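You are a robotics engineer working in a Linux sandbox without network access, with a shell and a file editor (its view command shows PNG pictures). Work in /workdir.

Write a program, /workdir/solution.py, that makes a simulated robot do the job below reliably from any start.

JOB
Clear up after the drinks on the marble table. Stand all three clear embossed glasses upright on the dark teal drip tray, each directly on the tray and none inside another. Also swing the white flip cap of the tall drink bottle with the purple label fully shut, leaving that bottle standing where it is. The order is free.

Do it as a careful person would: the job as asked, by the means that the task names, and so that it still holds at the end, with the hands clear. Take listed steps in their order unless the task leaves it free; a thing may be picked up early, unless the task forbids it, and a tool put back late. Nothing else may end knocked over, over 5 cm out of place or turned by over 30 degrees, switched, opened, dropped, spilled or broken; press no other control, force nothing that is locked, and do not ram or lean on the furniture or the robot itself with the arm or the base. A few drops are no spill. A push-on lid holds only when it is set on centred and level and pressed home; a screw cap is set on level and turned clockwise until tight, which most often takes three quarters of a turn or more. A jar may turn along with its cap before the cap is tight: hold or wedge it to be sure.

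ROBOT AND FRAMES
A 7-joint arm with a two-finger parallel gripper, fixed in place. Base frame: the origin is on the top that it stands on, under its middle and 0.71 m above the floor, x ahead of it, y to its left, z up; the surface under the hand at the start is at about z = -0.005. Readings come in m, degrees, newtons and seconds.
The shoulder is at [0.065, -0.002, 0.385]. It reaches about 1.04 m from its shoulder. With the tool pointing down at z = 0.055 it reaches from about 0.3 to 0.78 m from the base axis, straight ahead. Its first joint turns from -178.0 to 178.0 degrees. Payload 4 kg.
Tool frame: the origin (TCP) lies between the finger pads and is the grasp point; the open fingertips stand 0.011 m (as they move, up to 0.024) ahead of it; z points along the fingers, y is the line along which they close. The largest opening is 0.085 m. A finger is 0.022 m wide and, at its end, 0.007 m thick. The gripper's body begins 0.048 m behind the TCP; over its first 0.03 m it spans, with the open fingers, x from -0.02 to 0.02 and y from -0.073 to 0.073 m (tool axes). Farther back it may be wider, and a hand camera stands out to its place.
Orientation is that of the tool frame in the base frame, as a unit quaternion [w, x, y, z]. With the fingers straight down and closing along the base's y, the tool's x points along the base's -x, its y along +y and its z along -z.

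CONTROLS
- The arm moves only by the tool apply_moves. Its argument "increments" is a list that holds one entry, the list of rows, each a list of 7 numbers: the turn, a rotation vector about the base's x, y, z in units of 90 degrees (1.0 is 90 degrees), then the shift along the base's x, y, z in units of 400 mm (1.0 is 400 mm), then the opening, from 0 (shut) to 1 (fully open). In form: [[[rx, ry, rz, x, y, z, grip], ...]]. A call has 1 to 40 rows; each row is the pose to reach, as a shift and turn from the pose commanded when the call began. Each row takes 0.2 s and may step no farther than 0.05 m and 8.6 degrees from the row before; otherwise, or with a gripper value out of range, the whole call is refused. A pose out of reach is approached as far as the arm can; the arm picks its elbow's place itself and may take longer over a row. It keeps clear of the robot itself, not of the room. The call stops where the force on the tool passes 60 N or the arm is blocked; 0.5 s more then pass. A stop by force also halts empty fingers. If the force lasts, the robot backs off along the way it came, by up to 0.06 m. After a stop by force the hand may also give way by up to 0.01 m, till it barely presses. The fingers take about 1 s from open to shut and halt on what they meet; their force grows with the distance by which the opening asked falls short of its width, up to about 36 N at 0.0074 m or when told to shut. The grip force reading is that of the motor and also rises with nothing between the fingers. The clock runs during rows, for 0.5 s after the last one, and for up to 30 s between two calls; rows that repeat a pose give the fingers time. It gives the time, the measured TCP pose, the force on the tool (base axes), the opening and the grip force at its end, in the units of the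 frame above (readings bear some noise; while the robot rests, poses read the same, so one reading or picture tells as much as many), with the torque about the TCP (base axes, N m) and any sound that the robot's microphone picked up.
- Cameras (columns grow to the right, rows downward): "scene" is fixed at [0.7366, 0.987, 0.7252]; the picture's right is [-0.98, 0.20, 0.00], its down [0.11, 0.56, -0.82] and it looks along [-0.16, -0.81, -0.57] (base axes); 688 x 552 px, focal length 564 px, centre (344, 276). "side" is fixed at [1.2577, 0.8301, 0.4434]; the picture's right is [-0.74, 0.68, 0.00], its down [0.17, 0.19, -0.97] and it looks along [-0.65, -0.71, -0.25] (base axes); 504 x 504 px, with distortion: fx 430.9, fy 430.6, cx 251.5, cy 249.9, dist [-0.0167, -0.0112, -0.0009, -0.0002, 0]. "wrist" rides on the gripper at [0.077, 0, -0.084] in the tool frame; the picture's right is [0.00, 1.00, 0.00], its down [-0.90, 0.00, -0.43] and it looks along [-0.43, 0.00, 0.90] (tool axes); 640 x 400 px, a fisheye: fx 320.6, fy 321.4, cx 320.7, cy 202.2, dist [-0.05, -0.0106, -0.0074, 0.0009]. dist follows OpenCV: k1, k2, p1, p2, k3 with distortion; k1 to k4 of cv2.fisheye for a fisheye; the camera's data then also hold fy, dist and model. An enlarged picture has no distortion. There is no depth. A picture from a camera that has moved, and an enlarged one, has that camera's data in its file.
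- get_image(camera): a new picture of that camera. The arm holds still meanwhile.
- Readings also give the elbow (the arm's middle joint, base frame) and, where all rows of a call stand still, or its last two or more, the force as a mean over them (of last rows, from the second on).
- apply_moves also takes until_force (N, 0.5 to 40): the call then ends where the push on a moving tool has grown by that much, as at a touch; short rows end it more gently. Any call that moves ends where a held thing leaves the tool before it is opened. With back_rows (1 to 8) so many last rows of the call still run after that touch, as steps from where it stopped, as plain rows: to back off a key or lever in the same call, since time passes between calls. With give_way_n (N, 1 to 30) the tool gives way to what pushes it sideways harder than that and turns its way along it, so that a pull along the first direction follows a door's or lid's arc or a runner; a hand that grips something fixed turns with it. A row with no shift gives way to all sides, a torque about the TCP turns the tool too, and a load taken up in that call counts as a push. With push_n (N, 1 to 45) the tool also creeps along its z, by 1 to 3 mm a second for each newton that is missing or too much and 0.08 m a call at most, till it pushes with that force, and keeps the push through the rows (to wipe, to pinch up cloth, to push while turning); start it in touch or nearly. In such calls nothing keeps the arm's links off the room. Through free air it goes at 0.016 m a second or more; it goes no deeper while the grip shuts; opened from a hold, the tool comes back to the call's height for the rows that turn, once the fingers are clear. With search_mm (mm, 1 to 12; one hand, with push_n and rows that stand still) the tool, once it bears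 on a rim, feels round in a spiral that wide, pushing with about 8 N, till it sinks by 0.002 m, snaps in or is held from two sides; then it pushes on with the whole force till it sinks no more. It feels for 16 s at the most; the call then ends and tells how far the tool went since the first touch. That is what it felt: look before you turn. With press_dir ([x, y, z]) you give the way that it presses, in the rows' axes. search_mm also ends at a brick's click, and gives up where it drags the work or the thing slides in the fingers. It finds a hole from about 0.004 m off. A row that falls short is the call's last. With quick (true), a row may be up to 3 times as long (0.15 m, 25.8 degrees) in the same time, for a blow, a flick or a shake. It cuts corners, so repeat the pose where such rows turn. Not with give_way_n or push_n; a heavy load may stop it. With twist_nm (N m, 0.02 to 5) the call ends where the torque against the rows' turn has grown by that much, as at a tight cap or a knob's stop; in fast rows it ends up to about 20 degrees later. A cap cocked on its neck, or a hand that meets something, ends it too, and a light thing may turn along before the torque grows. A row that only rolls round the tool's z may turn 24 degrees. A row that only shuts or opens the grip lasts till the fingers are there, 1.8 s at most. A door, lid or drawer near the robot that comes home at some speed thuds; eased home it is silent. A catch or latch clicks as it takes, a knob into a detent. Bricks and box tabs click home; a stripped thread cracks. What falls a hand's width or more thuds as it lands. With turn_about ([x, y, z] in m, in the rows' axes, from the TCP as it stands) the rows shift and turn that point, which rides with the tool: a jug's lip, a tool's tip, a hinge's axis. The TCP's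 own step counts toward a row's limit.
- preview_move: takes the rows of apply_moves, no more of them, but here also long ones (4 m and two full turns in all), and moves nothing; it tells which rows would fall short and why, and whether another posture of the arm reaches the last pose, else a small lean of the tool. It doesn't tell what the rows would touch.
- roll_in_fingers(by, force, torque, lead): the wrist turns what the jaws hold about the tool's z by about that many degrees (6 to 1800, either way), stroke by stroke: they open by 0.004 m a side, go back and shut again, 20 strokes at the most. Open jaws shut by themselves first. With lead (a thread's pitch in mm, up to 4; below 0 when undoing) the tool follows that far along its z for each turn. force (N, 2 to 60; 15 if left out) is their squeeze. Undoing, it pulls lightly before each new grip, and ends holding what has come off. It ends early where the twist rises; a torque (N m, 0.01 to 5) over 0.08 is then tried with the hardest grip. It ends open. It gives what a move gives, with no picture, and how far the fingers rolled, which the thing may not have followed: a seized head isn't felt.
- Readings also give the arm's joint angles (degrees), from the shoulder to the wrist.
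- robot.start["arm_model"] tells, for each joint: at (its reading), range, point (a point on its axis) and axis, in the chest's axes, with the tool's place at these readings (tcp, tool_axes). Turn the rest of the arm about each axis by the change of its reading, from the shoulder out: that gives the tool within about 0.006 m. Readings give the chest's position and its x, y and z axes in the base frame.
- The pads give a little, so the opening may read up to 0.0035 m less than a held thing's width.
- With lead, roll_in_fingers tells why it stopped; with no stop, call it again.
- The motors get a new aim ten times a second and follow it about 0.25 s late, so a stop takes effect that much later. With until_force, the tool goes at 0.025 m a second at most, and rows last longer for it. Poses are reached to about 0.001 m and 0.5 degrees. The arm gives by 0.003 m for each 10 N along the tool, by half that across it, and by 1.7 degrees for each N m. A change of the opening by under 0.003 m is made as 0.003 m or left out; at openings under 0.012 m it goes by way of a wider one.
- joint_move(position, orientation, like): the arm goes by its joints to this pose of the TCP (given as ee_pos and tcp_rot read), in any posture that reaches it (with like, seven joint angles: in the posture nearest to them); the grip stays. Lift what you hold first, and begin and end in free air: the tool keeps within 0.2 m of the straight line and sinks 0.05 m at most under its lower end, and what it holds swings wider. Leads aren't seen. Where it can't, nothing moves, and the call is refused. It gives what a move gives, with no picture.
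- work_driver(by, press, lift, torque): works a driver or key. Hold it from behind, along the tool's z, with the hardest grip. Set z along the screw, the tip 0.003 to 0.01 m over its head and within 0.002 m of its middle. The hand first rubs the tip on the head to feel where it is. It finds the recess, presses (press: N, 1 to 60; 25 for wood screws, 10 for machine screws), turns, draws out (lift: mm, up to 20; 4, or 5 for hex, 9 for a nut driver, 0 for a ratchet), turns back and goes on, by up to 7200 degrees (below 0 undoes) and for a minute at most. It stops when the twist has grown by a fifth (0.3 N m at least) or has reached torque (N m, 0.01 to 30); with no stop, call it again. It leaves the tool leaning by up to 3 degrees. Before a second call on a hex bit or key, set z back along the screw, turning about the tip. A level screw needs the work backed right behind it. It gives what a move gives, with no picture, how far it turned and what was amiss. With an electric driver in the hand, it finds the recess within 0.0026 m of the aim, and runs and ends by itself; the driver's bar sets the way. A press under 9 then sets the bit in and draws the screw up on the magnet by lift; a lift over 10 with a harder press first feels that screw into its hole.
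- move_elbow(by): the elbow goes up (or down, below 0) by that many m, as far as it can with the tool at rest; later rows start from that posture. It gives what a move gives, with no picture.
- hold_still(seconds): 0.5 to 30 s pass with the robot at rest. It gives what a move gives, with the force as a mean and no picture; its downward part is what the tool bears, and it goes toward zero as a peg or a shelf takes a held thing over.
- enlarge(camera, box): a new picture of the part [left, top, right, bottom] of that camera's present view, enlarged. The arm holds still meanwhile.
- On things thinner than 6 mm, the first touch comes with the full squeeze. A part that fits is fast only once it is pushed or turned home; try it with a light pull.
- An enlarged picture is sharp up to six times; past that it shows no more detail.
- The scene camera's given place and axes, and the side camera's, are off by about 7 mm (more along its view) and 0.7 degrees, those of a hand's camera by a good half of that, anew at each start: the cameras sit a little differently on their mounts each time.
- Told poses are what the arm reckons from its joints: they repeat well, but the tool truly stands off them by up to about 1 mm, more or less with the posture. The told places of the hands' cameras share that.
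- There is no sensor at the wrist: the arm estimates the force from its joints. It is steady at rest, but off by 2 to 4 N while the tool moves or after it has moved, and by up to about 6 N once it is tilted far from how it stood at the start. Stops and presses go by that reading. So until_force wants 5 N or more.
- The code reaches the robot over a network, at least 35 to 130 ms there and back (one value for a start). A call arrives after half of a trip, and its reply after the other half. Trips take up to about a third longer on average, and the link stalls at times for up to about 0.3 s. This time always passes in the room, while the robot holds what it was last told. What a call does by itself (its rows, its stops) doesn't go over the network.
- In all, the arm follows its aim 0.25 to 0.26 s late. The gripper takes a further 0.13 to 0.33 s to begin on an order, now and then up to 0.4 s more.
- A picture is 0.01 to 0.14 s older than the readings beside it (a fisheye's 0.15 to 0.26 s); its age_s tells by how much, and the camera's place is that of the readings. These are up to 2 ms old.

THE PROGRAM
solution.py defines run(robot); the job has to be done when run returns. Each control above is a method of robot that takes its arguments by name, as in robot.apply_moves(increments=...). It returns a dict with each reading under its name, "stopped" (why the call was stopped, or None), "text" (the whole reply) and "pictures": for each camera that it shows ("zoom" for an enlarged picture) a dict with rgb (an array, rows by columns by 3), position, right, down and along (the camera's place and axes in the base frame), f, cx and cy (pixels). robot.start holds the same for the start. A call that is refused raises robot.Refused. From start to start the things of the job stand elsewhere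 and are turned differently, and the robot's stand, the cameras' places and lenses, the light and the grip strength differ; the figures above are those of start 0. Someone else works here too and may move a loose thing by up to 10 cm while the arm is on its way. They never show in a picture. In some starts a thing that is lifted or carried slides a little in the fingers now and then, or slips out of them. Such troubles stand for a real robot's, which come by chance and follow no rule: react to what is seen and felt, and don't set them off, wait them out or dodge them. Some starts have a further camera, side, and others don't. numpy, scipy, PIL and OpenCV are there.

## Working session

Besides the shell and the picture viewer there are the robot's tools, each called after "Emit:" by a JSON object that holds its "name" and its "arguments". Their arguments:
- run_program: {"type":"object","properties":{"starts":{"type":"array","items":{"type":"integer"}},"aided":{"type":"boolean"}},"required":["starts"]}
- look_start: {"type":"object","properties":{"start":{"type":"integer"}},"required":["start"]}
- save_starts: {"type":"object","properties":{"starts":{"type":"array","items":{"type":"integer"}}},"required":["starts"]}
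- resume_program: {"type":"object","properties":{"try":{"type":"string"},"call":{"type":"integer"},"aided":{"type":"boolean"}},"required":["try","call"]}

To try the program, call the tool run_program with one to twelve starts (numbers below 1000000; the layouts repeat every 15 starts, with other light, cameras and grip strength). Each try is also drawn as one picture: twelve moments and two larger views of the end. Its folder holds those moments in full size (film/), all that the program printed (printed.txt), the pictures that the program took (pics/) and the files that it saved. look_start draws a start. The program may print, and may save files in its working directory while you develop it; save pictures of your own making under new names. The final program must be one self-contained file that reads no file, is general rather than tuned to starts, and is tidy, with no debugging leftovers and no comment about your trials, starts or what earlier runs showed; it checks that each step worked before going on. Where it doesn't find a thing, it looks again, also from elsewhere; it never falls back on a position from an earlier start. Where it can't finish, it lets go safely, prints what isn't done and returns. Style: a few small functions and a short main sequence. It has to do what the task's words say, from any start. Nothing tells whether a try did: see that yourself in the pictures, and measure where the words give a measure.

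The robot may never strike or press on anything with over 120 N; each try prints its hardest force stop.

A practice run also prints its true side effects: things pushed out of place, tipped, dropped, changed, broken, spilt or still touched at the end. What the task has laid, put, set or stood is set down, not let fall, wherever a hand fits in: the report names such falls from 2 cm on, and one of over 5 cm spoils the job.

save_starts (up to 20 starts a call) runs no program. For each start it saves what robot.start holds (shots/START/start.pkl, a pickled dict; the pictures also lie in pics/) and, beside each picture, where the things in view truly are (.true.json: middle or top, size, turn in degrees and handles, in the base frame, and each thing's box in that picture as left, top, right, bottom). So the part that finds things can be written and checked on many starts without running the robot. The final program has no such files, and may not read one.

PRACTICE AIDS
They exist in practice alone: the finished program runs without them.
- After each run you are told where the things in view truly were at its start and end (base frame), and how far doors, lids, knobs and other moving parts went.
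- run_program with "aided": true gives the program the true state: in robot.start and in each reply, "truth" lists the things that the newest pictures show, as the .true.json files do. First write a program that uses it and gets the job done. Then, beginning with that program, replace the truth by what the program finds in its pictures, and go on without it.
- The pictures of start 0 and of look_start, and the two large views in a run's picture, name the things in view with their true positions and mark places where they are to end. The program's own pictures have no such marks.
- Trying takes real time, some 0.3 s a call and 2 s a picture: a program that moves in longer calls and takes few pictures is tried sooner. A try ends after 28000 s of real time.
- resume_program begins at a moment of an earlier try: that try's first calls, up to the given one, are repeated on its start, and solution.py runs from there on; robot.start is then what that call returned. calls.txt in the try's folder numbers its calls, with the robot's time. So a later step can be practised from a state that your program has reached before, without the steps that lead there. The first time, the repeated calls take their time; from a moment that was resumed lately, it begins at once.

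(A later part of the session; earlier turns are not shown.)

```bash
cd /workdir; cat dev/spy.py dev/tail.py; ls runs; cat dev/common.py
```

```text
import pickle, builtins
_out = open('trace.txt', 'w')
def print(*a): builtins.print(*a, file=_out, flush=True)
class Spy:
    """dev: logs every call with the truth"""
    def __init__(s, robot):
        s.r = robot; s.start = robot.start; s.Refused = robot.Refused; s.tag = ''; s.log = [('start', robot.start)]
        s.state = {}; s.note('start', robot.start)
    def note(s, name, r):
        extra = [l[:110] for l in r['text'].split('\n') if not l.startswith(('chest', 'elbow', 'joint', 'tcp_rot', 'torque', 'finger_gap', 'grip_force', 'time_s', 'ee_pos', 'wrist_f', 'mean f'))]
        ch = []
        if r.get('truth'):
            s.truth = r['truth']; k = 0
            for t in s.truth:
                if t['name'] == 'embossed glass': key = 'g%d' % k; k += 1; v = (*t['centre'], t['tilt'])
                elif t['name'] == 'drip tray': key = 'tray'; v = (*t['centre'], t['yaw'])
                elif t['name'] == 'bottle flip cap': key = 'cap'; v = (*t['pivot'], t['now'])
                else: continue
                if s.state.get(key) != v: ch.append(f'{key}{list(v)}')
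                s.state[key] = v
        if name in ('get_image', 'enlarge'):
            s.log.append((s.tag, {**s.last, **r}))
            if ch: print('   pic', s.tag, *ch)
        else:
            s.last = r
            print('  ', r['time_s'], r['ee_pos'], 'F', r['wrist_force'], 'gap', r['finger_gap'], [round(q) for q in r['joint angles']], *ch, *extra)
        return r
    def __getattr__(s, name):
        return lambda **kw: s.note(name, getattr(s.r, name)(**kw))
    def save(s):
        out = []
        for tag, r in s.log:
            r = dict(r); r['pictures'] = {c: {**{k: v for k, v in p.items() if k in ('position','right','down','along','f','fy','cx','cy','dist','model')}, 'png': cv2.imencode('.png', p['rgb'])[1]} for c, p in r['pictures'].items()}
            out.append((tag, r))
        pickle.dump(out, open('log.pkl', 'wb'))

import sys as _sys, time as _time
np.set_printoptions(precision=3, suppress=True, linewidth=200)
_S = {}
def _T(n): return [t for t in getattr(_S['spy'], 'truth', []) if t['name'] == n]
def _wrap(name, show):
    f = globals()[name]
    def g(*a, **k):
        t = _time.process_time(); r = f(*a, **k); print('>', name, show(r, a), '%.1fs' % (_time.process_time() - t)); return r
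    globals()[name] = g
def _tagged(name):
    f = globals()[name]
    def g(*a, **k):
        print('==', name); _S['spy'].tag = name; return f(*a, **k)
    globals()[name] = g
def _glasses(r, a):
    out = []
    for g in r:
        sc = max(rim_map(v, plane(g + GLASS_HEIGHT * UP, 0.06, a[3]), a[3]).max() for v in a[0])
        d = [(g[:2] - t['centre'][:2]) * 1000 for t in _T('embossed glass')]
        out.append(f"{g[:2]} s={sc:.2f} e={min(norm(np.array(d))) if d else -1:.1f}")
    return ' | '.join(out)
_wrap('find_glasses', _glasses)
for _n in ('find_mount_error', 'find_bottle', 'measure_bottle', 'plan_move', 'fit', 'scan'): _wrap(_n, lambda r, a: r)
_wrap('measure_tray', lambda r, a: (r, [(r[:3] - [*t['centre'][:2], t['foot_top_z'][0]]) * 1000 for t in _T('drip tray') if r is not None]))
_wrap('carry_route', lambda r, a: (r[0], r[-1], round(norm(np.diff(r, axis=0)).sum(), 3)))
for _n in ('survey', 'look_at_tray', 'look_for_glass', 'look_at_cap', 'push_cap', 'press_cap', 'pinch_glass', 'tray_has_moved', 'let_go'): _tagged(_n)
_run = run
def run(robot):
    spy = _S['spy'] = Spy(robot)
    try: _run(spy); print('RETURNED')
    finally: spy.save()
002_start14
003_start14
004_start14
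005_start0
005_start14
006_start1
006_start2
006_start3
006_start4
006_start5
006_start6
006_start7
006_start8
007_start2
008_start2
009_start10
009_start11
009_start12
009_start13
009_start15
009_start16
009_start17
009_start19
009_start21
009_start23
009_start27
009_start9
010_start14
010_start2
010_start5
010_start7
import pickle, json, numpy as np, cv2, os
def load(s):
    d=pickle.load(open(f'/workdir/shots/{s}/start.pkl','rb'))
    return d
def truth(s):
    out={}
    for c in ['scene','wrist','side']:
        p=f'/workdir/shots/{s}/pics/000_{c}.true.json'
        if os.path.exists(p):
            for t in json.load(open(p))['things']:
                out.setdefault((t['name'],tuple(t['centre'])),t)
    return list(out.values())
def getlog(run):
    out=[]
    for tag,r in pickle.load(open(f'/workdir/runs/{run}/log.pkl','rb')):
        for p in r['pictures'].values(): p['rgb']=cv2.imdecode(p.pop('png'),1)
        out.append((tag,r))
    return out
def pics(log,*tags,cam=None):
    return [(p,r) for t,r in log if t in tags for c,p in r['pictures'].items() if cam in (None,c)]

def tool_of(pic,start):
    from scipy.spatial.transform import Rotation as Ro
    w=start['pictures']['wrist']; R0=Ro.from_quat(start['tcp_rot'],scalar_first=True).as_matrix()
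    C=lambda p:np.array([p['right'],p['down'],p['along']]).T
    R=C(pic)@C(w).T@R0
    return pic['position']-R@R0.T@(w['position']-start['ee_pos']),Ro.from_matrix(R)
import glob
RUNS=[r.split('/')[-2] for r in sorted(glob.glob('/workdir/runs/00[569]*/log.pkl'))]
def T(r,name): return [t for t in r['truth'] if t['name']==name]
def tglasses(r): return np.array([[*t['centre'][:2],t['centre'][2]-0.052] for t in T(r,'embossed glass')])
def ttray(r):
    t=T(r,'drip tray')[0]; return np.array([*t['centre'][:2],t['foot_top_z'][0],np.radians(t['yaw'])])
def tcap(r):
    t=T(r,'bottle flip cap')[0]; out=np.cross(t['axis'],[0,0,1.]); out/=np.linalg.norm(out)
    return np.array([*(np.array(t['pivot'])-0.0205*out-[0,0,0.2]),np.arctan2(out[1],out[0]),np.radians(t['now'])])
```

```bash
cd /workdir; sed -n 335,412p dev/final.py
```

```text
    @property
    def pose(self):
        """The tool's pose, its yaw counted the way round that the last joint has gone."""
        place = np.array(self.reading["ee_pos"])
        yaw, lean, tilt = (self.turn * Rotation.from_euler("x", np.pi)).as_euler("ZXY")
        roll = (yaw - bearing(place) + np.pi) % (2 * np.pi) - np.pi
        if abs(roll) > 150 * DEG and roll * self.reading["joint angles"][6] < 0:
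            roll -= 2 * np.pi * np.sign(roll)
        return np.array([*place, bearing(place) + roll, lean, -tilt])

    @property
    def holding(self):
        return self.gap == 0 and self.reading["finger_gap"] > 0.002

    def rows(self, poses, **options):
        """Runs one row for each pose; tells whether they ran through without a stop."""
        rows = [[*(turn_of(pose) * self.turn.inv()).as_rotvec() / (90 * DEG),
                 *(pose[:3] - self.reading["ee_pos"]) / 0.4, self.gap / FULL_GAP] for pose in poses]
        self.reading = self.robot.apply_moves(increments=[np.array(rows).tolist()], **options)
        return not self.reading["stopped"]

    def move(self, *poses, speed=0.2, **options):
        """Goes through the poses in straight lines; tells whether it got there without a stop."""
        way = np.array([self.pose, *poses])
        legs = np.diff(way, axis=0)
        due = np.r_[0, np.cumsum(np.maximum(norm(legs[:, :3]) / (0.2 * speed), norm(legs[:, 3:]) / (7 * DEG)))]
        ticks = np.linspace(0, due[-1], int(due[-1]) + 2)[1:]
        way = np.array([np.interp(ticks, due, column) for column in way.T]).T
        return all(self.rows(part, **options) for part in np.array_split(way, (len(way) + 39) // 40))

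    def travel(self, goal):
        """Goes up, round the base above the things on the table, and down to the goal."""
        ends = np.array([self.pose, goal])
        arc = np.linspace(*ends, 12)
        radius, angle = np.linspace(*apart(ends, SHOULDER), 12), np.linspace(*bearing(ends), 12)
        arc[:, :2] = (SHOULDER + radius[:, None] * heading(angle))[:, :2]
        arc[:, 2] = np.maximum(arc[:, 2], TRAVEL_Z)
        if not self.move(*arc, goal):
            raise Blocked(self.reading["stopped"])

    def jaws(self, gap):
        self.gap = gap
        self.reading = self.robot.apply_moves(increments=[[[0, 0, 0, 0, 0, 0, gap / FULL_GAP]]])

    def look(self):
        """A wrist picture, taken once the arm has come to rest."""
        self.reading = self.robot.hold_still(seconds=0.5)
        return View(self.robot.get_image(camera="wrist")["pictures"]["wrist"], self.mount_error)

    def look_closely(self, point, half):
        """A wrist picture, and an enlarged one of so many pixels round the point."""
        wide = self.look()
        middle = np.clip(wide.pixels(point), half, np.array(wide.shade.shape[::-1]) - half).astype(int)
        zoom = self.robot.enlarge(camera="wrist", box=np.r_[middle - half, middle + half].tolist())
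        return [wide, View(zoom["pictures"]["zoom"], self.mount_error)]


# ---------------------------------------------------------------- looking round

@dataclass
class Scene:
    """What is known of the table; clutter_room is each grid cell's distance to the other things on it."""
    tray: np.ndarray = None
    bottle: np.ndarray = None
    glasses: list = field(default_factory=list)
    clutter_room: np.ndarray = None
    cap_clicked: bool = False

    def note_glasses(self, seen, middle, radius):
        """Takes in the glasses seen, and forgets those that should have been within radius of middle."""
        self.glasses = seen + [g for g in self.glasses if apart(g, middle) > radius and nearest(g, seen) > 0.06]

    def room(self, points, glasses):
        """The free distance from the points to the robot's stand, the bottle and these glasses."""
        stand = norm(np.maximum(abs(points[..., :2] - STAND_MIDDLE) - STAND_HALF, 0))
        things = glasses if self.bottle is None else [*glasses, self.bottle]
        return np.minimum(stand, nearest(points, things) - GLASS_RADIUS)
```

Emit:
{"name": "run_program", "arguments": {"starts": [30,31,33,34,36,38,39,40,41,42,43], "aided": true}}

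```text
start 30: the program ran to its end; ended at 278 s after 284 calls; force stops 0; side effects: none; picture: runs/011_start30/film.png
truly, at the start (base frame, m): embossed glass middle [0.524, 0.355, 0.049], turned -83.0 degrees; drip tray middle [0.305, 0.212, 0.005], turned -149.0 degrees; embossed glass middle [0.732, 0.45, 0.049], turned -131.0 degrees; embossed glass middle [0.784, 0.214, 0.049], turned -89.0 degrees; bottle flip cap middle [0.96, -0.007, 0.207], turned to 128.0 degrees (shut 0.0, open 150.0); tea box flap middle [0.499, -0.317, 0.275], turned to 79.9 degrees (shut 0.0, open 160.0)
truly, at the end (base frame, m): embossed glass middle [0.222, 0.199, 0.052], turned -83.0 degrees; drip tray middle [0.305, 0.212, 0.005], turned -149.0 degrees; embossed glass middle [0.732, 0.45, 0.049], turned -131.0 degrees; embossed glass middle [0.784, 0.214, 0.049], turned -89.0 degrees; bottle flip cap middle [0.986, 0.025, 0.208], turned to -0.0 degrees (shut 0.0, open 150.0); folded paper middle [0.286, -0.135, 0.003], its own corners [[0.325, -0.086, 0.01], [0.241, -0.18, -0.002], [0.246, -0.185, -0.002], [0.33, -0.09, 0.01]], 100% lying open
truly, parts that move: bottle flip cap turns from 0 (shut) to 150 (open) degrees: 128 at the start, -0 to 128 on the way, -0 at the end; tea box flap turns from 0 (shut) to 160 (open) degrees: 79.9 at the start, 79.9 to 79.9 on the way, 79.9 at the end; middle table drawer slides from 0 (shut) to 440 (open) mm: 0 at the start, 0 to 0 on the way, 0 at the end; left table drawer slides from 0 (shut) to 440 (open) mm: 0 at the start, 0 to 0 on the way, 0 at the end

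start 31: the program ran to its end; ended at 187 s after 136 calls; force stops 0; side effects: none; picture: runs/011_start31/film.png
truly, at the start (base frame, m): embossed glass middle [0.491, 0.221, 0.047], turned 125.0 degrees; drip tray middle [0.373, 0.021, 0.002], turned 80.0 degrees; embossed glass middle [0.737, 0.028, 0.047], turned -153.0 degrees; embossed glass middle [0.718, 0.253, 0.047], turned 122.0 degrees; bottle flip cap middle [0.907, -0.159, 0.205], turned to 128.0 degrees (shut 0.0, open 150.0); tea box flap middle [0.418, -0.423, 0.273], turned to 79.9 degrees (shut 0.0, open 160.0)
truly, at the end (base frame, m): embossed glass middle [0.386, -0.06, 0.05], turned 89.0 degrees; drip tray middle [0.373, 0.021, 0.002], turned 80.0 degrees; embossed glass middle [0.34, 0.024, 0.05], turned -163.0 degrees; embossed glass middle [0.414, 0.09, 0.05], turned 128.0 degrees; bottle flip cap middle [0.936, -0.13, 0.206], turned to -0.0 degrees (shut 0.0, open 150.0); folded paper middle [0.349, -0.235, 0.001], its own corners [[0.276, -0.2, -0.005], [0.358, -0.269, -0.005], [0.382, -0.223, -0.005], [0.278, -0.195, -0.005]], 100% lying open; folded paper middle [0.223, -0.223, 0.0], its own corners [[0.267, -0.178, 0.008], [0.174, -0.263, -0.005], [0.179, -0.268, -0.005], [0.271, -0.182, 0.008]], 100% lying open; tea box flap middle [0.418, -0.423, 0.273], turned to 79.9 degrees (shut 0.0, open 160.0)
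truly, parts that move: bottle flip cap turns from 0 (shut) to 150 (open) degrees: 128 at the start, -0 to 128 on the way, -0 at the end; tea box flap turns from 0 (shut) to 160 (open) degrees: 79.9 at the start, 79.9 to 79.9 on the way, 79.9 at the end

start 33: the program ran to its end; ended at 231 s after 168 calls; force stops 0; side effects: none; picture: runs/011_start33/film.png
truly, at the start (base frame, m): embossed glass middle [0.649, 0.366, 0.047], turned 11.0 degrees; drip tray middle [0.507, -0.009, 0.002], turned -127.0 degrees; embossed glass middle [0.661, 0.158, 0.047], turned 151.0 degrees; embossed glass middle [0.815, 0.211, 0.047], turned 112.0 degrees; bottle flip cap middle [0.958, -0.119, 0.205], turned to 128.0 degrees (shut 0.0, open 150.0)
truly, at the end (base frame, m): embossed glass middle [0.58, 0.031, 0.05], turned -9.0 degrees; drip tray middle [0.508, -0.009, 0.002], turned -127.0 degrees; embossed glass middle [0.487, -0.093, 0.05], turned 136.0 degrees; embossed glass middle [0.485, 0.005, 0.05], turned 78.0 degrees; bottle flip cap middle [0.988, -0.091, 0.206], turned to -0.0 degrees (shut 0.0, open 150.0); tea box flap middle [0.465, -0.374, 0.273], turned to 79.9 degrees (shut 0.0, open 160.0); glass rack middle [0.672, -0.218, 0.109], turned -136.0 degrees; folded paper middle [0.4, -0.184, 0.0], its own corners [[0.326, -0.148, -0.005], [0.407, -0.218, -0.005], [0.432, -0.173, -0.005], [0.329, -0.143, -0.005]], 100% lying open; folded paper middle [0.274, -0.169, 0.0], its own corners [[0.319, -0.125, 0.007], [0.224, -0.209, -0.005], [0.229, -0.214, -0.005], [0.323, -0.129, 0.007]], 100% lying open; empty cake cup middle [0.827, -0.068, 0.013], turned -131.0 degrees; desiccant sachet middle [0.806, -0.117, -0.002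]; folded paper middle [0.295, -0.235, 0.002], its own corners [[0.26, -0.185, 0.0], [0.297, -0.271, 0.0], [0.327, -0.251, -0.003], [0.264, -0.182, 0.0]], 100% lying open
truly, parts that move: bottle flip cap turns from 0 (shut) to 150 (open) degrees: 128 at the start, -0 to 128 on the way, -0 at the end; tea box flap turns from 0 (shut) to 160 (open) degrees: 79.9 at the start, 79.9 to 79.9 on the way, 79.9 at the end

start 34: the program ran to its end; ended at 186 s after 136 calls; force stops 0; side effects: none; picture: runs/011_start34/film.png
truly, at the start (base frame, m): embossed glass middle [0.327, 0.296, 0.046], turned -142.0 degrees; drip tray middle [0.379, 0.112, 0.001], turned 50.0 degrees; embossed glass middle [0.649, 0.08, 0.046], turned -30.0 degrees; embossed glass middle [0.559, 0.237, 0.046], turned -142.0 degrees; bottle flip cap middle [0.828, -0.116, 0.203], turned to 128.0 degrees (shut 0.0, open 150.0); tea box flap middle [0.37, -0.431, 0.272], turned to 79.9 degrees (shut 0.0, open 160.0)
truly, at the end (base frame, m): embossed glass middle [0.35, 0.034, 0.048], turned -179.0 degrees; drip tray middle [0.379, 0.112, 0.001], turned 50.0 degrees; embossed glass middle [0.449, 0.15, 0.048], turned -14.0 degrees; embossed glass middle [0.354, 0.13, 0.048], turned -147.0 degrees; bottle flip cap middle [0.853, -0.084, 0.205], turned to -0.0 degrees (shut 0.0, open 150.0)
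truly, parts that move: bottle flip cap turns from 0 (shut) to 150 (open) degrees: 128 at the start, -0 to 128 on the way, -0 at the end; tea box flap turns from 0 (shut) to 160 (open) degrees: 79.9 at the start, 79.9 to 79.9 on the way, 79.9 at the end

start 36: the program ran to its end; ended at 220 s after 153 calls; force stops 0; side effects: none; picture: runs/011_start36/film.png
truly, at the start (base frame, m): embossed glass middle [0.675, 0.226, 0.047], turned 5.0 degrees; drip tray middle [0.356, 0.178, 0.002], turned -128.0 degrees; embossed glass middle [0.702, 0.382, 0.047], turned 126.0 degrees; embossed glass middle [0.811, 0.493, 0.047], turned -72.0 degrees; bottle flip cap middle [0.96, -0.022, 0.205], turned to 128.0 degrees (shut 0.0, open 150.0)
truly, at the end (base frame, m): embossed glass middle [0.334, 0.102, 0.05], turned 4.0 degrees; drip tray middle [0.356, 0.178, 0.002], turned -128.0 degrees; embossed glass middle [0.333, 0.199, 0.05], turned 72.0 degrees; embossed glass middle [0.426, 0.221, 0.05], turned -75.0 degrees; bottle flip cap middle [0.986, 0.01, 0.206], turned to -0.0 degrees (shut 0.0, open 150.0)
truly, parts that move: bottle flip cap turns from 0 (shut) to 150 (open) degrees: 128 at the start, -0 to 128 on the way, -0 at the end; tea box flap turns from 0 (shut) to 160 (open) degrees: 79.9 at the start, 79.9 to 79.9 on the way, 79.9 at the end; left table drawer slides from 0 (shut) to 440 (open) mm: 0 at the start, 0 to 0 on the way, 0 at the end

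start 38: the program ran to its end; ended at 257 s after 185 calls; force stops 0; side effects: none; picture: runs/011_start38/film.png
truly, at the start (base frame, m): embossed glass middle [0.575, 0.249, 0.044], turned 68.0 degrees; drip tray middle [0.346, 0.167, -0.001], turned -140.0 degrees; embossed glass middle [0.879, 0.023, 0.044], turned -42.0 degrees; embossed glass middle [0.868, 0.193, 0.044], turned -26.0 degrees; bottle flip cap middle [0.954, -0.151, 0.202], turned to 128.0 degrees (shut 0.0, open 150.0); tea box flap middle [0.449, -0.383, 0.27], turned to 79.9 degrees (shut 0.0, open 160.0); glass rack middle [0.663, -0.236, 0.106], turned -138.0 degrees; tall tea box middle [0.444, -0.411, 0.115], turned -100.0 degrees; folded paper middle [0.393, -0.191, -0.002], its own corners [[0.321, -0.151, -0.008], [0.399, -0.225, -0.008], [0.426, -0.18, -0.008], [0.324, -0.146, -0.008]], 100% lying open; shopping bag middle [0.384, -0.422, 0.071]; folded paper middle [0.286, -0.236, -0.001], its own corners [[0.253, -0.185, -0.003], [0.286, -0.272, -0.003], [0.317, -0.254, -0.005], [0.257, -0.182, -0.003]], 100% lying open; folded paper middle [0.267, -0.17, -0.003], its own corners [[0.315, -0.128, 0.004], [0.216, -0.207, -0.008], [0.221, -0.212, -0.008], [0.318, -0.132, 0.004]], 100% lying open
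truly, at the end (base frame, m): embossed glass middle [0.306, 0.095, 0.047], turned 70.0 degrees; drip tray middle [0.346, 0.167, -0.001], turned -140.0 degrees; embossed glass middle [0.422, 0.191, 0.047], turned -21.0 degrees; embossed glass middle [0.327, 0.188, 0.047], turned -11.0 degrees; bottle flip cap middle [0.985, -0.124, 0.203], turned to -0.0 degrees (shut 0.0, open 150.0)
truly, parts that move: bottle flip cap turns from 0 (shut) to 150 (open) degrees: 128 at the start, -0 to 128 on the way, -0 at the end; tea box flap turns from 0 (shut) to 160 (open) degrees: 79.9 at the start, 79.9 to 79.9 on the way, 79.9 at the end; left table drawer slides from 0 (shut) to 440 (open) mm: 0 at the start, 0 to 0 on the way, 0 at the end

start 39: the program ran to its end; ended at 1077 s after 1053 calls; force stops 0; side effects: none; picture: runs/011_start39/film.png
truly, at the start (base frame, m): embossed glass middle [0.621, 0.32, 0.052], turned -62.0 degrees; drip tray middle [0.325, 0.182, 0.007], turned 4.0 degrees; embossed glass middle [0.716, 0.033, 0.052], turned -65.0 degrees; embossed glass middle [0.816, 0.245, 0.052], turned -142.0 degrees; bottle flip cap middle [0.942, -0.104, 0.21], turned to 128.0 degrees (shut 0.0, open 150.0); tea box flap middle [0.448, -0.357, 0.278], turned to 79.9 degrees (shut 0.0, open 160.0); folded paper middle [0.383, -0.168, 0.006], its own corners [[0.31, -0.131, 0.0], [0.391, -0.202, 0.0], [0.416, -0.156, 0.0], [0.313, -0.126, 0.0]], 100% lying open; glass rack middle [0.655, -0.201, 0.114], turned -136.0 degrees
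truly, at the end (base frame, m): embossed glass middle [0.621, 0.32, 0.052], turned -62.0 degrees; drip tray middle [0.325, 0.182, 0.007], turned 4.0 degrees; embossed glass middle [0.716, 0.033, 0.052], turned -65.0 degrees; embossed glass middle [0.816, 0.245, 0.052], turned -142.0 degrees; bottle flip cap middle [0.971, -0.075, 0.211], turned to -0.0 degrees (shut 0.0, open 150.0)
truly, parts that move: bottle flip cap turns from 0 (shut) to 150 (open) degrees: 128 at the start, -0 to 128 on the way, -0 at the end; tea box flap turns from 0 (shut) to 160 (open) degrees: 79.9 at the start, 79.9 to 79.9 on the way, 79.9 at the end

start 40: the program ran to its end; ended at 192 s after 136 calls; force stops 0; side effects: none; picture: runs/011_start40/film.png
truly, at the start (base frame, m): embossed glass middle [0.662, 0.43, 0.048], turned 71.0 degrees; drip tray middle [0.347, 0.085, 0.003], turned 0.0 degrees; embossed glass middle [0.656, 0.092, 0.048], turned 50.0 degrees; embossed glass middle [0.805, 0.102, 0.048], turned 70.0 degrees; bottle flip cap middle [0.947, -0.158, 0.206], turned to 128.0 degrees (shut 0.0, open 150.0); tea box flap middle [0.453, -0.413, 0.274], turned to 79.9 degrees (shut 0.0, open 160.0); tall tea box middle [0.45, -0.441, 0.119], turned -98.0 degrees; glass rack middle [0.661, -0.256, 0.11], turned -136.0 degrees; shopping bag middle [0.39, -0.455, 0.075]; folded paper middle [0.388, -0.223, 0.001], its own corners [[0.315, -0.187, -0.004], [0.396, -0.257, -0.004], [0.421, -0.211, -0.004], [0.318, -0.182, -0.004]], 100% lying open; wafer box middle [0.381, -0.5, 0.072], turned -136.0 degrees; folded paper middle [0.284, -0.274, 0.003], its own corners [[0.248, -0.224, 0.001], [0.285, -0.31, 0.001], [0.316, -0.29, -0.002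], [0.253, -0.221, 0.001]], 100% lying open; folded paper middle [0.292, -0.343, 0.001], its own corners [[0.348, -0.299, 0.006], [0.232, -0.382, -0.003], [0.237, -0.388, -0.003], [0.351, -0.303, 0.006]], 100% lying open; folded paper middle [0.262, -0.208, 0.001], its own corners [[0.307, -0.164, 0.008], [0.213, -0.247, -0.004], [0.217, -0.253, -0.004], [0.311, -0.168, 0.008]], 100% lying open; folded paper middle [0.274, -0.312, -0.001], its own corners [[0.332, -0.273, -0.004], [0.231, -0.317, -0.004], [0.249, -0.347, -0.004], [0.335, -0.278, -0.004]], 100% lying open; folded paper middle [0.261, -0.276, -0.001], its own corners [[0.314, -0.244, -0.004], [0.204, -0.301, 0.003], [0.208, -0.308, 0.003], [0.317, -0.249, -0.004]], 100% lying open
truly, at the end (base frame, m): embossed glass middle [0.422, 0.116, 0.051], turned 104.0 degrees; drip tray middle [0.347, 0.086, 0.003], turned 0.0 degrees; embossed glass middle [0.269, 0.117, 0.051], turned 82.0 degrees; embossed glass middle [0.345, 0.057, 0.051], turned 144.0 degrees; bottle flip cap middle [0.976, -0.13, 0.207], turned to -0.0 degrees (shut 0.0, open 150.0); folded paper middle [0.262, -0.208, 0.001], its own corners [[0.307, -0.164, 0.008], [0.213, -0.247, -0.004], [0.217, -0.253, -0.004], [0.311, -0.168, 0.008]], 100% lying open; folded paper middle [0.388, -0.223, 0.001], its own corners [[0.315, -0.187, -0.004], [0.396, -0.257, -0.004], [0.421, -0.211, -0.004], [0.318, -0.182, -0.004]], 100% lying open
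truly, parts that move: bottle flip cap turns from 0 (shut) to 150 (open) degrees: 128 at the start, -0 to 128 on the way, -0 at the end; tea box flap turns from 0 (shut) to 160 (open) degrees: 79.9 at the start, 79.9 to 79.9 on the way, 79.9 at the end

start 41: the program ran to its end; ended at 218 s after 151 calls; force stops 0; side effects: none; picture: runs/011_start41/film.png
truly, at the start (base frame, m): embossed glass middle [0.327, 0.124, 0.043], turned -68.0 degrees; drip tray middle [0.114, -0.341, -0.001], turned 73.0 degrees; embossed glass middle [0.512, 0.099, 0.043], turned 125.0 degrees; embossed glass middle [0.35, 0.271, 0.043], turned -115.0 degrees; bottle flip cap middle [0.757, -0.036, 0.201], turned to 128.0 degrees (shut 0.0, open 150.0); drink bottle middle [0.759, 0.004, 0.098], turned -92.0 degrees; hair tie packet middle [0.568, 0.268, -0.001]; empty cake cup middle [0.627, -0.089, 0.009], turned -87.0 degrees
truly, at the end (base frame, m): embossed glass middle [0.126, -0.424, 0.046], turned -174.0 degrees; drip tray middle [0.114, -0.341, -0.001], turned 73.0 degrees; embossed glass middle [0.089, -0.335, 0.046], turned 28.0 degrees; embossed glass middle [0.169, -0.281, 0.046], turned 131.0 degrees; bottle flip cap middle [0.759, 0.005, 0.202], turned to -0.0 degrees (shut 0.0, open 150.0); folded paper middle [0.294, -0.543, -0.003], its own corners [[0.297, -0.48, 0.004], [0.285, -0.606, -0.008], [0.292, -0.606, -0.009], [0.302, -0.48, 0.004]], 100% lying open; folded paper middle [0.396, -0.467, -0.003], its own corners [[0.318, -0.491, -0.009], [0.425, -0.487, -0.009], [0.412, -0.436, -0.009], [0.316, -0.486, -0.008]], 100% lying open
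truly, parts that move: bottle flip cap turns from 0 (shut) to 150 (open) degrees: 128 at the start, -0 to 128 on the way, -0 at the end; tea box flap turns from 0 (shut) to 160 (open) degrees: 79.9 at the start, 79.9 to 79.9 on the way, 79.9 at the end

start 42: the program ran to its end; ended at 246 s after 185 calls; force stops 0; side effects: none; picture: runs/011_start42/film.png
truly, at the start (base frame, m): embossed glass middle [0.587, 0.009, 0.05], turned -150.0 degrees; drip tray middle [0.354, 0.139, 0.005], turned -98.0 degrees; embossed glass middle [0.744, -0.075, 0.05], turned -60.0 degrees; embossed glass middle [0.636, 0.288, 0.05], turned 15.0 degrees; bottle flip cap middle [0.81, -0.237, 0.207], turned to 128.0 degrees (shut 0.0, open 150.0); glass rack middle [0.524, -0.334, 0.112], turned -136.0 degrees
truly, at the end (base frame, m): embossed glass middle [0.323, 0.148, 0.052], turned -120.0 degrees; drip tray middle [0.354, 0.139, 0.005], turned -98.0 degrees; embossed glass middle [0.395, 0.213, 0.052], turned -42.0 degrees; embossed glass middle [0.373, 0.064, 0.052], turned 12.0 degrees; bottle flip cap middle [0.84, -0.208, 0.209], turned to -0.0 degrees (shut 0.0, open 150.0)
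truly, parts that move: bottle flip cap turns from 0 (shut) to 150 (open) degrees: 128 at the start, -0 to 128 on the way, -0 at the end; tea box flap turns from 0 (shut) to 160 (open) degrees: 79.9 at the start, 79.9 to 79.9 on the way, 79.9 at the end; left table drawer slides from 0 (shut) to 440 (open) mm: 0 at the start, 0 to 0 on the way, 0 at the end

start 43: the program ran to its end; ended at 229 s after 153 calls; force stops 0; side effects: none; picture: runs/011_start43/film.png
truly, at the start (base frame, m): embossed glass middle [0.113, 0.786, 0.051], turned 126.0 degrees; drip tray middle [0.213, 0.266, 0.007], turned -86.0 degrees; embossed glass middle [0.416, 0.523, 0.051], turned 96.0 degrees; embossed glass middle [0.305, 0.5, 0.051], turned -112.0 degrees; bottle flip cap middle [0.712, 0.565, 0.209], turned to 128.0 degrees (shut 0.0, open 150.0); tea box flap middle [0.58, 0.026, 0.277], turned to 79.9 degrees (shut 0.0, open 160.0); glass rack middle [0.598, 0.285, 0.113], turned -87.0 degrees; tall tea box middle [0.599, 0.005, 0.122], turned -49.0 degrees; folded paper middle [0.394, 0.101, 0.005], its own corners [[0.319, 0.07, -0.001], [0.425, 0.085, -0.001], [0.407, 0.134, -0.001], [0.317, 0.075, -0.001]], 100% lying open; desiccant sachet middle [0.61, 0.452, 0.003]; empty cake cup middle [0.588, 0.5, 0.017], turned -82.0 degrees
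truly, at the end (base frame, m): embossed glass middle [0.236, 0.347, 0.054], turned 115.0 degrees; drip tray middle [0.213, 0.266, 0.007], turned -86.0 degrees; embossed glass middle [0.184, 0.265, 0.054], turned 98.0 degrees; embossed glass middle [0.247, 0.193, 0.054], turned -151.0 degrees; bottle flip cap middle [0.71, 0.606, 0.21], turned to -0.0 degrees (shut 0.0, open 150.0); folded paper middle [0.394, 0.101, 0.005], its own corners [[0.319, 0.07, -0.001], [0.425, 0.085, -0.001], [0.407, 0.134, -0.001], [0.317, 0.075, -0.001]], 100% lying open; folded paper middle [0.3, 0.016, 0.004], its own corners [[0.297, 0.079, 0.012], [0.297, -0.047, -0.001], [0.305, -0.047, -0.001], [0.302, 0.079, 0.012]], 100% lying open; tea box flap middle [0.58, 0.026, 0.277], turned to 79.9 degrees (shut 0.0, open 160.0)
truly, parts that move: bottle flip cap turns from 0 (shut) to 150 (open) degrees: 128 at the start, -0 to 128 on the way, -0 at the end; tea box flap turns from 0 (shut) to 160 (open) degrees: 79.9 at the start, 79.9 to 79.9 on the way, 79.9 at the end; left table drawer slides from 0 (shut) to 440 (open) mm: 0 at the start, 0 to 0 on the way, 0 at the end
```

```bash
cd /workdir/runs; cat 011_start30/printed.txt; grep -v '^   [0-9]' 011_start30/trace.txt | grep -v '> scan' | cut -c1-210 | sed -n 1,90p
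```

```text
== survey
> fit (array([0.002, 0.003, 0.005, 0.   ]), np.float32(2.208484)) 0.0s
> find_mount_error [-0.001  0.004  0.005] 0.1s
> find_bottle [ 0.985  0.03  -0.005  0.   ] 2.4s
> find_glasses [0.784 0.216] s=0.73 e=2.0 | [0.522 0.356] s=0.70 e=2.2 | [0.73  0.452] s=0.70 e=2.8 1.3s
== look_at_cap
> fit (array([ 0.985,  0.025, -0.002,  4.026]), np.float32(1.7738838)) 0.1s
> measure_bottle (array([ 0.985,  0.025, -0.002,  4.026]), np.False_) 0.1s
> fit (array([ 0.984,  0.025, -0.002,  4.032]), np.float32(1.6922565)) 0.1s
> measure_bottle (array([ 0.984,  0.025, -0.002,  4.032]), np.False_) 0.1s
== push_cap
== press_cap
== look_at_cap
> fit (array([ 0.985,  0.026, -0.002,  4.032]), np.float32(1.4299011)) 0.0s
> measure_bottle (array([ 0.985,  0.026, -0.002,  4.032]), np.True_) 0.1s
> fit (array([ 0.984,  0.024, -0.002,  4.032]), np.float32(1.5815701)) 0.0s
> measure_bottle (array([ 0.984,  0.024, -0.002,  4.032]), np.True_) 0.1s
== look_at_tray
> fit (array([ 0.303,  0.212, -0.002,  0.537]), np.float32(1.8951083)) 0.1s
> measure_tray (array([ 0.303,  0.212, -0.002,  0.537]), [array([-2.453,  0.152,  0.73 ])]) 0.1s
> find_glasses  0.1s
> plan_move (array([ 0.222,  0.199, -0.002]), -1, np.float64(0.0), [np.float64(0.17453292519943295), np.float64(0.0)]) 0.0s
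== pinch_glass
> find_glasses [0.523 0.356] s=0.81 e=1.4 0.0s
> find_glasses [0.523 0.355] s=0.71 e=1.0 0.0s
> carry_route (array([0.523, 0.355, 0.04 ]), array([0.222, 0.199, 0.04 ]), np.float64(0.351)) 0.1s
== tray_has_moved
> fit (array([ 0.301,  0.209, -0.003,  0.513]), np.float32(0.9437723)) 0.1s
> measure_tray (array([ 0.301,  0.209, -0.003,  0.513]), [array([-3.763, -3.233,  0.221])]) 0.1s
== let_go
== look_at_tray
> fit (array([ 0.304,  0.212, -0.002,  0.537]), np.float32(1.3903515)) 0.1s
> measure_tray (array([ 0.304,  0.212, -0.002,  0.537]), [array([-1.253, -0.325,  1.493])]) 0.1s
> find_glasses [0.221 0.198] s=0.52 e=1.8 0.1s
> plan_move (array([ 0.319,  0.186, -0.002]), 1, np.float64(0.0), [np.float64(-1.3962634015954636), np.float64(0.0)]) 0.0s
== pinch_glass
> find_glasses  0.0s
== let_go
== look_for_glass
> find_glasses  0.0s
== look_at_tray
> fit (array([ 0.304,  0.212, -0.002,  0.536]), np.float32(1.3983817)) 0.1s
> measure_tray (array([ 0.304,  0.212, -0.002,  0.536]), [array([-1.043, -0.263,  1.457])]) 0.1s
> find_glasses [0.221 0.198] s=0.54 e=1.6 0.1s
== survey
> fit (array([0.005, 0.004, 0.002, 0.   ]), np.float32(1.8870888)) 0.0s
> find_mount_error [-0.001  0.004  0.004] 0.1s
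> find_bottle None 3.0s
> find_glasses  1.4s
== look_at_tray
> fit (array([ 0.303,  0.212, -0.001,  0.537]), np.float32(1.3957752)) 0.1s
> measure_tray (array([ 0.303,  0.212, -0.001,  0.537]), [array([-1.775, -0.142,  1.539])]) 0.1s
> find_glasses [0.22  0.198] s=0.53 e=2.1 0.1s
== survey
> fit (array([0.005, 0.004, 0.002, 0.   ]), np.float32(1.88455)) 0.0s
> find_mount_error [-0.001  0.004  0.004] 0.1s
> find_bottle None 2.8s
> find_glasses  1.2s
== look_at_tray
> fit (array([ 0.303,  0.212, -0.001,  0.538]), np.float32(1.3974147)) 0.1s
> measure_tray (array([ 0.303,  0.212, -0.001,  0.538]), [array([-1.834, -0.125,  1.672])]) 0.1s
> find_glasses [0.221 0.198] s=0.53 e=1.4 0.1s
== survey
> fit (array([0.005, 0.004, 0.002, 0.   ]), np.float32(1.8959394)) 0.0s
> find_mount_error [-0.001  0.004  0.004] 0.1s
> find_bottle None 3.2s
> find_glasses  1.5s
== look_at_tray
> fit (array([ 0.303,  0.212, -0.001,  0.538]), np.float32(1.3931988)) 0.1s
> measure_tray (array([ 0.303,  0.212, -0.001,  0.538]), [array([-1.837, -0.068,  1.695])]) 0.2s
> find_glasses [0.221 0.198] s=0.53 e=1.4 0.1s
Not done: standing all three glasses on the tray
RETURNED
```

```bash
cd /workdir/runs; grep -n '==' 011_start39/trace.txt | head -14; awk '/== pinch_glass/{n++} n==1' 011_start39/trace.txt | cut -c1-260 | head -40
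```

```text
2:== survey
39:== look_at_cap
54:== push_cap
63:== press_cap
67:== look_at_cap
80:== look_at_tray
87:== pinch_glass
96:== let_go
99:== look_for_glass
103:== look_at_tray
110:== pinch_glass
119:== let_go
122:== look_for_glass
126:== look_at_tray
== pinch_glass
   111.3 [0.5844, 0.2696, 0.29] F [-0.3, 0.5, 0.5] gap 0.0317 [176, -66, 95, 64, 63, 94, -30] out of reach, approached as far as the arm can: row 8 (row 8: joint 1 at its end (1 is at the shoulder); short
   112.3 [0.5841, 0.2698, 0.2908] F [-0.2, 0.5, 0.5] gap 0.0317 [175, -66, 95, 65, 63, 94, -30]
> find_glasses [0.62  0.322] s=0.85 e=2.2 0.0s
   113.3 [0.5948, 0.272, 0.2599] F [-0.1, 0.9, 0.3] gap 0.0317 [175, -70, 94, 65, 66, 92, -30] out of reach, approached as far as the arm can: row 2 (row 2: joint 1 at its end (1 is at the shoulder); short
   114.4 [0.5947, 0.272, 0.2601] F [-0.8, 1.9, 0.2] gap 0.0317 [175, -70, 94, 65, 66, 92, -30]
> find_glasses [0.62  0.321] s=0.85 e=1.4 0.0s
   116.8 [0.6056, 0.2743, 0.2156] F [0.3, 1.5, 0.2] gap 0.0317 [176, -77, 90, 66, 74, 93, -32] out of reach, approached as far as the arm can: row 2 (row 2: joint 1 at its end (1 is at the shoulder); short
   118.2 [0.6056, 0.2743, 0.2156] F [0.3, 1.4, 0.2] gap 0.0 [176, -77, 90, 66, 74, 93, -32]
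== let_go
   120.0 [0.6056, 0.2743, 0.2156] F [0.0, 1.5, 0.2] gap 0.0202 [176, -77, 90, 66, 74, 93, -32]
   120.7 [0.607, 0.2732, 0.2283] F [-0.8, 1.9, -1.4] gap 0.0202 [175, -76, 90, 65, 74, 94, -32] out of reach, approached as far as the arm can: row 1 (row 1: joint 1 at its end (1 is at the shoulder); short
== look_for_glass
   122.0 [0.608, 0.2719, 0.2387] F [-1.9, 1.2, -0.3] gap 0.085 [175, -75, 89, 64, 73, 94, -31] out of reach, approached as far as the arm can: row 1 (row 1: joint 1 at its end (1 is at the shoulder); short
   123.1 [0.608, 0.2719, 0.2387] F [-1.9, 1.1, -0.6] gap 0.085 [175, -75, 89, 64, 73, 94, -31]
> find_glasses [0.619 0.322] s=0.85 e=2.8 0.0s
== look_at_tray
   123.9 [0.608, 0.271, 0.249] F [-0.9, 1.6, -1.3] gap 0.085 [175, -74, 89, 64, 73, 95, -31] out of reach, approached as far as the arm can: row 1 (row 1: joint 1 at its end (1 is at the shoulder); short
   125.0 [0.608, 0.2711, 0.2491] F [-1.1, 2.0, -1.5] gap 0.085 [175, -74, 89, 64, 73, 95, -31]
> fit (array([0.331, 0.183, 0.004, 0.071]), np.float32(1.624378)) 0.1s
> measure_tray (array([0.331, 0.183, 0.004, 0.071]), [array([5.719, 1.203, 4.172])]) 0.1s
> find_glasses  0.1s
> plan_move (array([0.253, 0.208, 0.004]), 1, np.float64(0.0), [np.float64(0.0), np.float64(0.0)]) 0.0s
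```

```bash
cd /workdir/runs; sed -n 1,90p 011_start39/trace.txt | grep -v '^>' | sed 's/F \[[^]]*\]//' | cut -c1-200 | awk 'NR%2==1 || /==/ || /reach/'; grep -c 'out of reach' 01*/trace.txt; grep -m3 'out of reach' 011_start39/calls.txt | cut -c1-600
```

```text
   0.0 [0.4596, -0.0168, 0.3972]  gap 0.0853 [127, -52, 74, 94, 50, 100, 130] g0[0.621, 0.32, 0.052, 0] tray[0.325, 0.182, 0.007, 4.0] g1[0.716, 0.033, 0.052, 0] g2[0.816, 0.245, 0.052, 0] cap[0.957, 
== survey
   8.0 [0.1376, -0.3107, 0.4202]  gap 0.0853 [23, -3, 98, 104, 3, 76, -2]
   11.0 [0.3118, -0.1964, 0.4203]  gap 0.0853 [59, -5, 94, 104, 5, 76, -5]
   14.6 [0.3809, -0.0007, 0.4195]  gap 0.0853 [99, -6, 95, 103, 6, 76, -5]
   17.6 [0.3111, 0.1976, 0.4201]  gap 0.0853 [134, -6, 91, 104, 7, 76, -6]
   20.5 [0.1376, 0.3102, 0.4205]  gap 0.0853 [174, -6, 94, 103, 6, 76, -6]
   23.8 [0.1481, 0.3516, 0.4214]  gap 0.0853 [176, -7, 95, 103, 8, 69, -7] out of reach, approached as far as the arm can: row 2 (row 2: joint 1 at its end (1 is at the shoulder); short
   27.1 [0.4151, 0.2769, 0.4197]  gap 0.0853 [156, -11, 111, 103, 15, 54, -12]
   30.7 [0.5099, 0.0002, 0.4196]  gap 0.0853 [126, -9, 122, 102, 10, 53, -8]
   34.1 [0.4147, -0.2779, 0.4202]  gap 0.0853 [103, -6, 141, 102, 5, 53, -1]
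   38.1 [0.1695, -0.4369, 0.4206]  gap 0.0853 [73, -6, 150, 102, 2, 52, 1]
   41.3 [0.199, -0.5624, 0.4201]  gap 0.0853 [77, -17, 149, 98, 16, 34, -10]
   45.3 [0.4653, -0.4151, 0.42]  gap 0.0853 [100, -18, 139, 98, 23, 35, -17]
   48.8 [0.6196, -0.1517, 0.42]  gap 0.0853 [126, -20, 132, 98, 28, 36, -21]
   52.8 [0.6206, 0.151, 0.42]  gap 0.0853 [152, -22, 125, 98, 35, 38, -26]
   56.1 [0.4662, 0.4151, 0.4201]  gap 0.0853 [176, -28, 110, 98, 49, 44, -38]
   58.9 [0.4419, 0.4367, 0.4212]  gap 0.0853 [176, -38, 94, 98, 65, 56, -49] out of reach, approached as far as the arm can: row 1 (row 1: joint 1 at its end (1 is at the shoulder); short
== look_at_cap
   70.4 [0.8793, -0.0194, 0.3113]  gap 0.0 [168, -66, 120, 42, 82, 69, -59]
   73.9 [0.8714, -0.1123, 0.311]  gap 0.0 [146, -75, 92, 42, 71, 66, 13]
== push_cap
   76.9 [0.9016, -0.126, 0.2638]  gap 0.0 [151, -69, 118, 60, 96, 49, -60]
   81.0 [0.9004, -0.1246, 0.2134]  gap 0.0 [152, -72, 121, 62, 102, 47, -67]
   83.6 [0.9089, -0.1166, 0.2244]  gap 0.0 [153, -73, 120, 59, 100, 47, -64]
== press_cap
   95.3 [0.9792, -0.0673, 0.3226]  gap 0.0 [169, -75, 113, 26, 92, 55, -41] cap[0.957, -0.089, 0.2, -0.0] a touch in row 15; it went on from row 29 heard: click
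== look_at_cap
   99.3 [0.8745, -0.0215, 0.3164]  gap 0.0 [167, -67, 113, 43, 88, 73, -60]
   103.5 [0.8671, -0.1129, 0.3177]  gap 0.0 [145, -75, 88, 43, 74, 68, 12]
== look_at_tray
   107.7 [0.3307, 0.1889, 0.3215]  gap 0.0853 [154, -46, 79, 115, 46, 80, -55]
== pinch_glass
   111.3 [0.5844, 0.2696, 0.29]  gap 0.0317 [176, -66, 95, 64, 63, 94, -30] out of reach, approached as far as the arm can: row 8 (row 8: joint 1 at its end (1 is at the shoulder); short
   112.3 [0.5841, 0.2698, 0.2908]  gap 0.0317 [175, -66, 95, 65, 63, 94, -30]
010_start14/trace.txt:0
010_start2/trace.txt:0
010_start5/trace.txt:0
010_start7/trace.txt:0
011_start30/trace.txt:69
011_start31/trace.txt:0
011_start33/trace.txt:0
011_start34/trace.txt:6
011_start36/trace.txt:0
011_start38/trace.txt:0
011_start39/trace.txt:270
011_start40/trace.txt:0
011_start41/trace.txt:0
011_start42/trace.txt:13
011_start43/trace.txt:0
```

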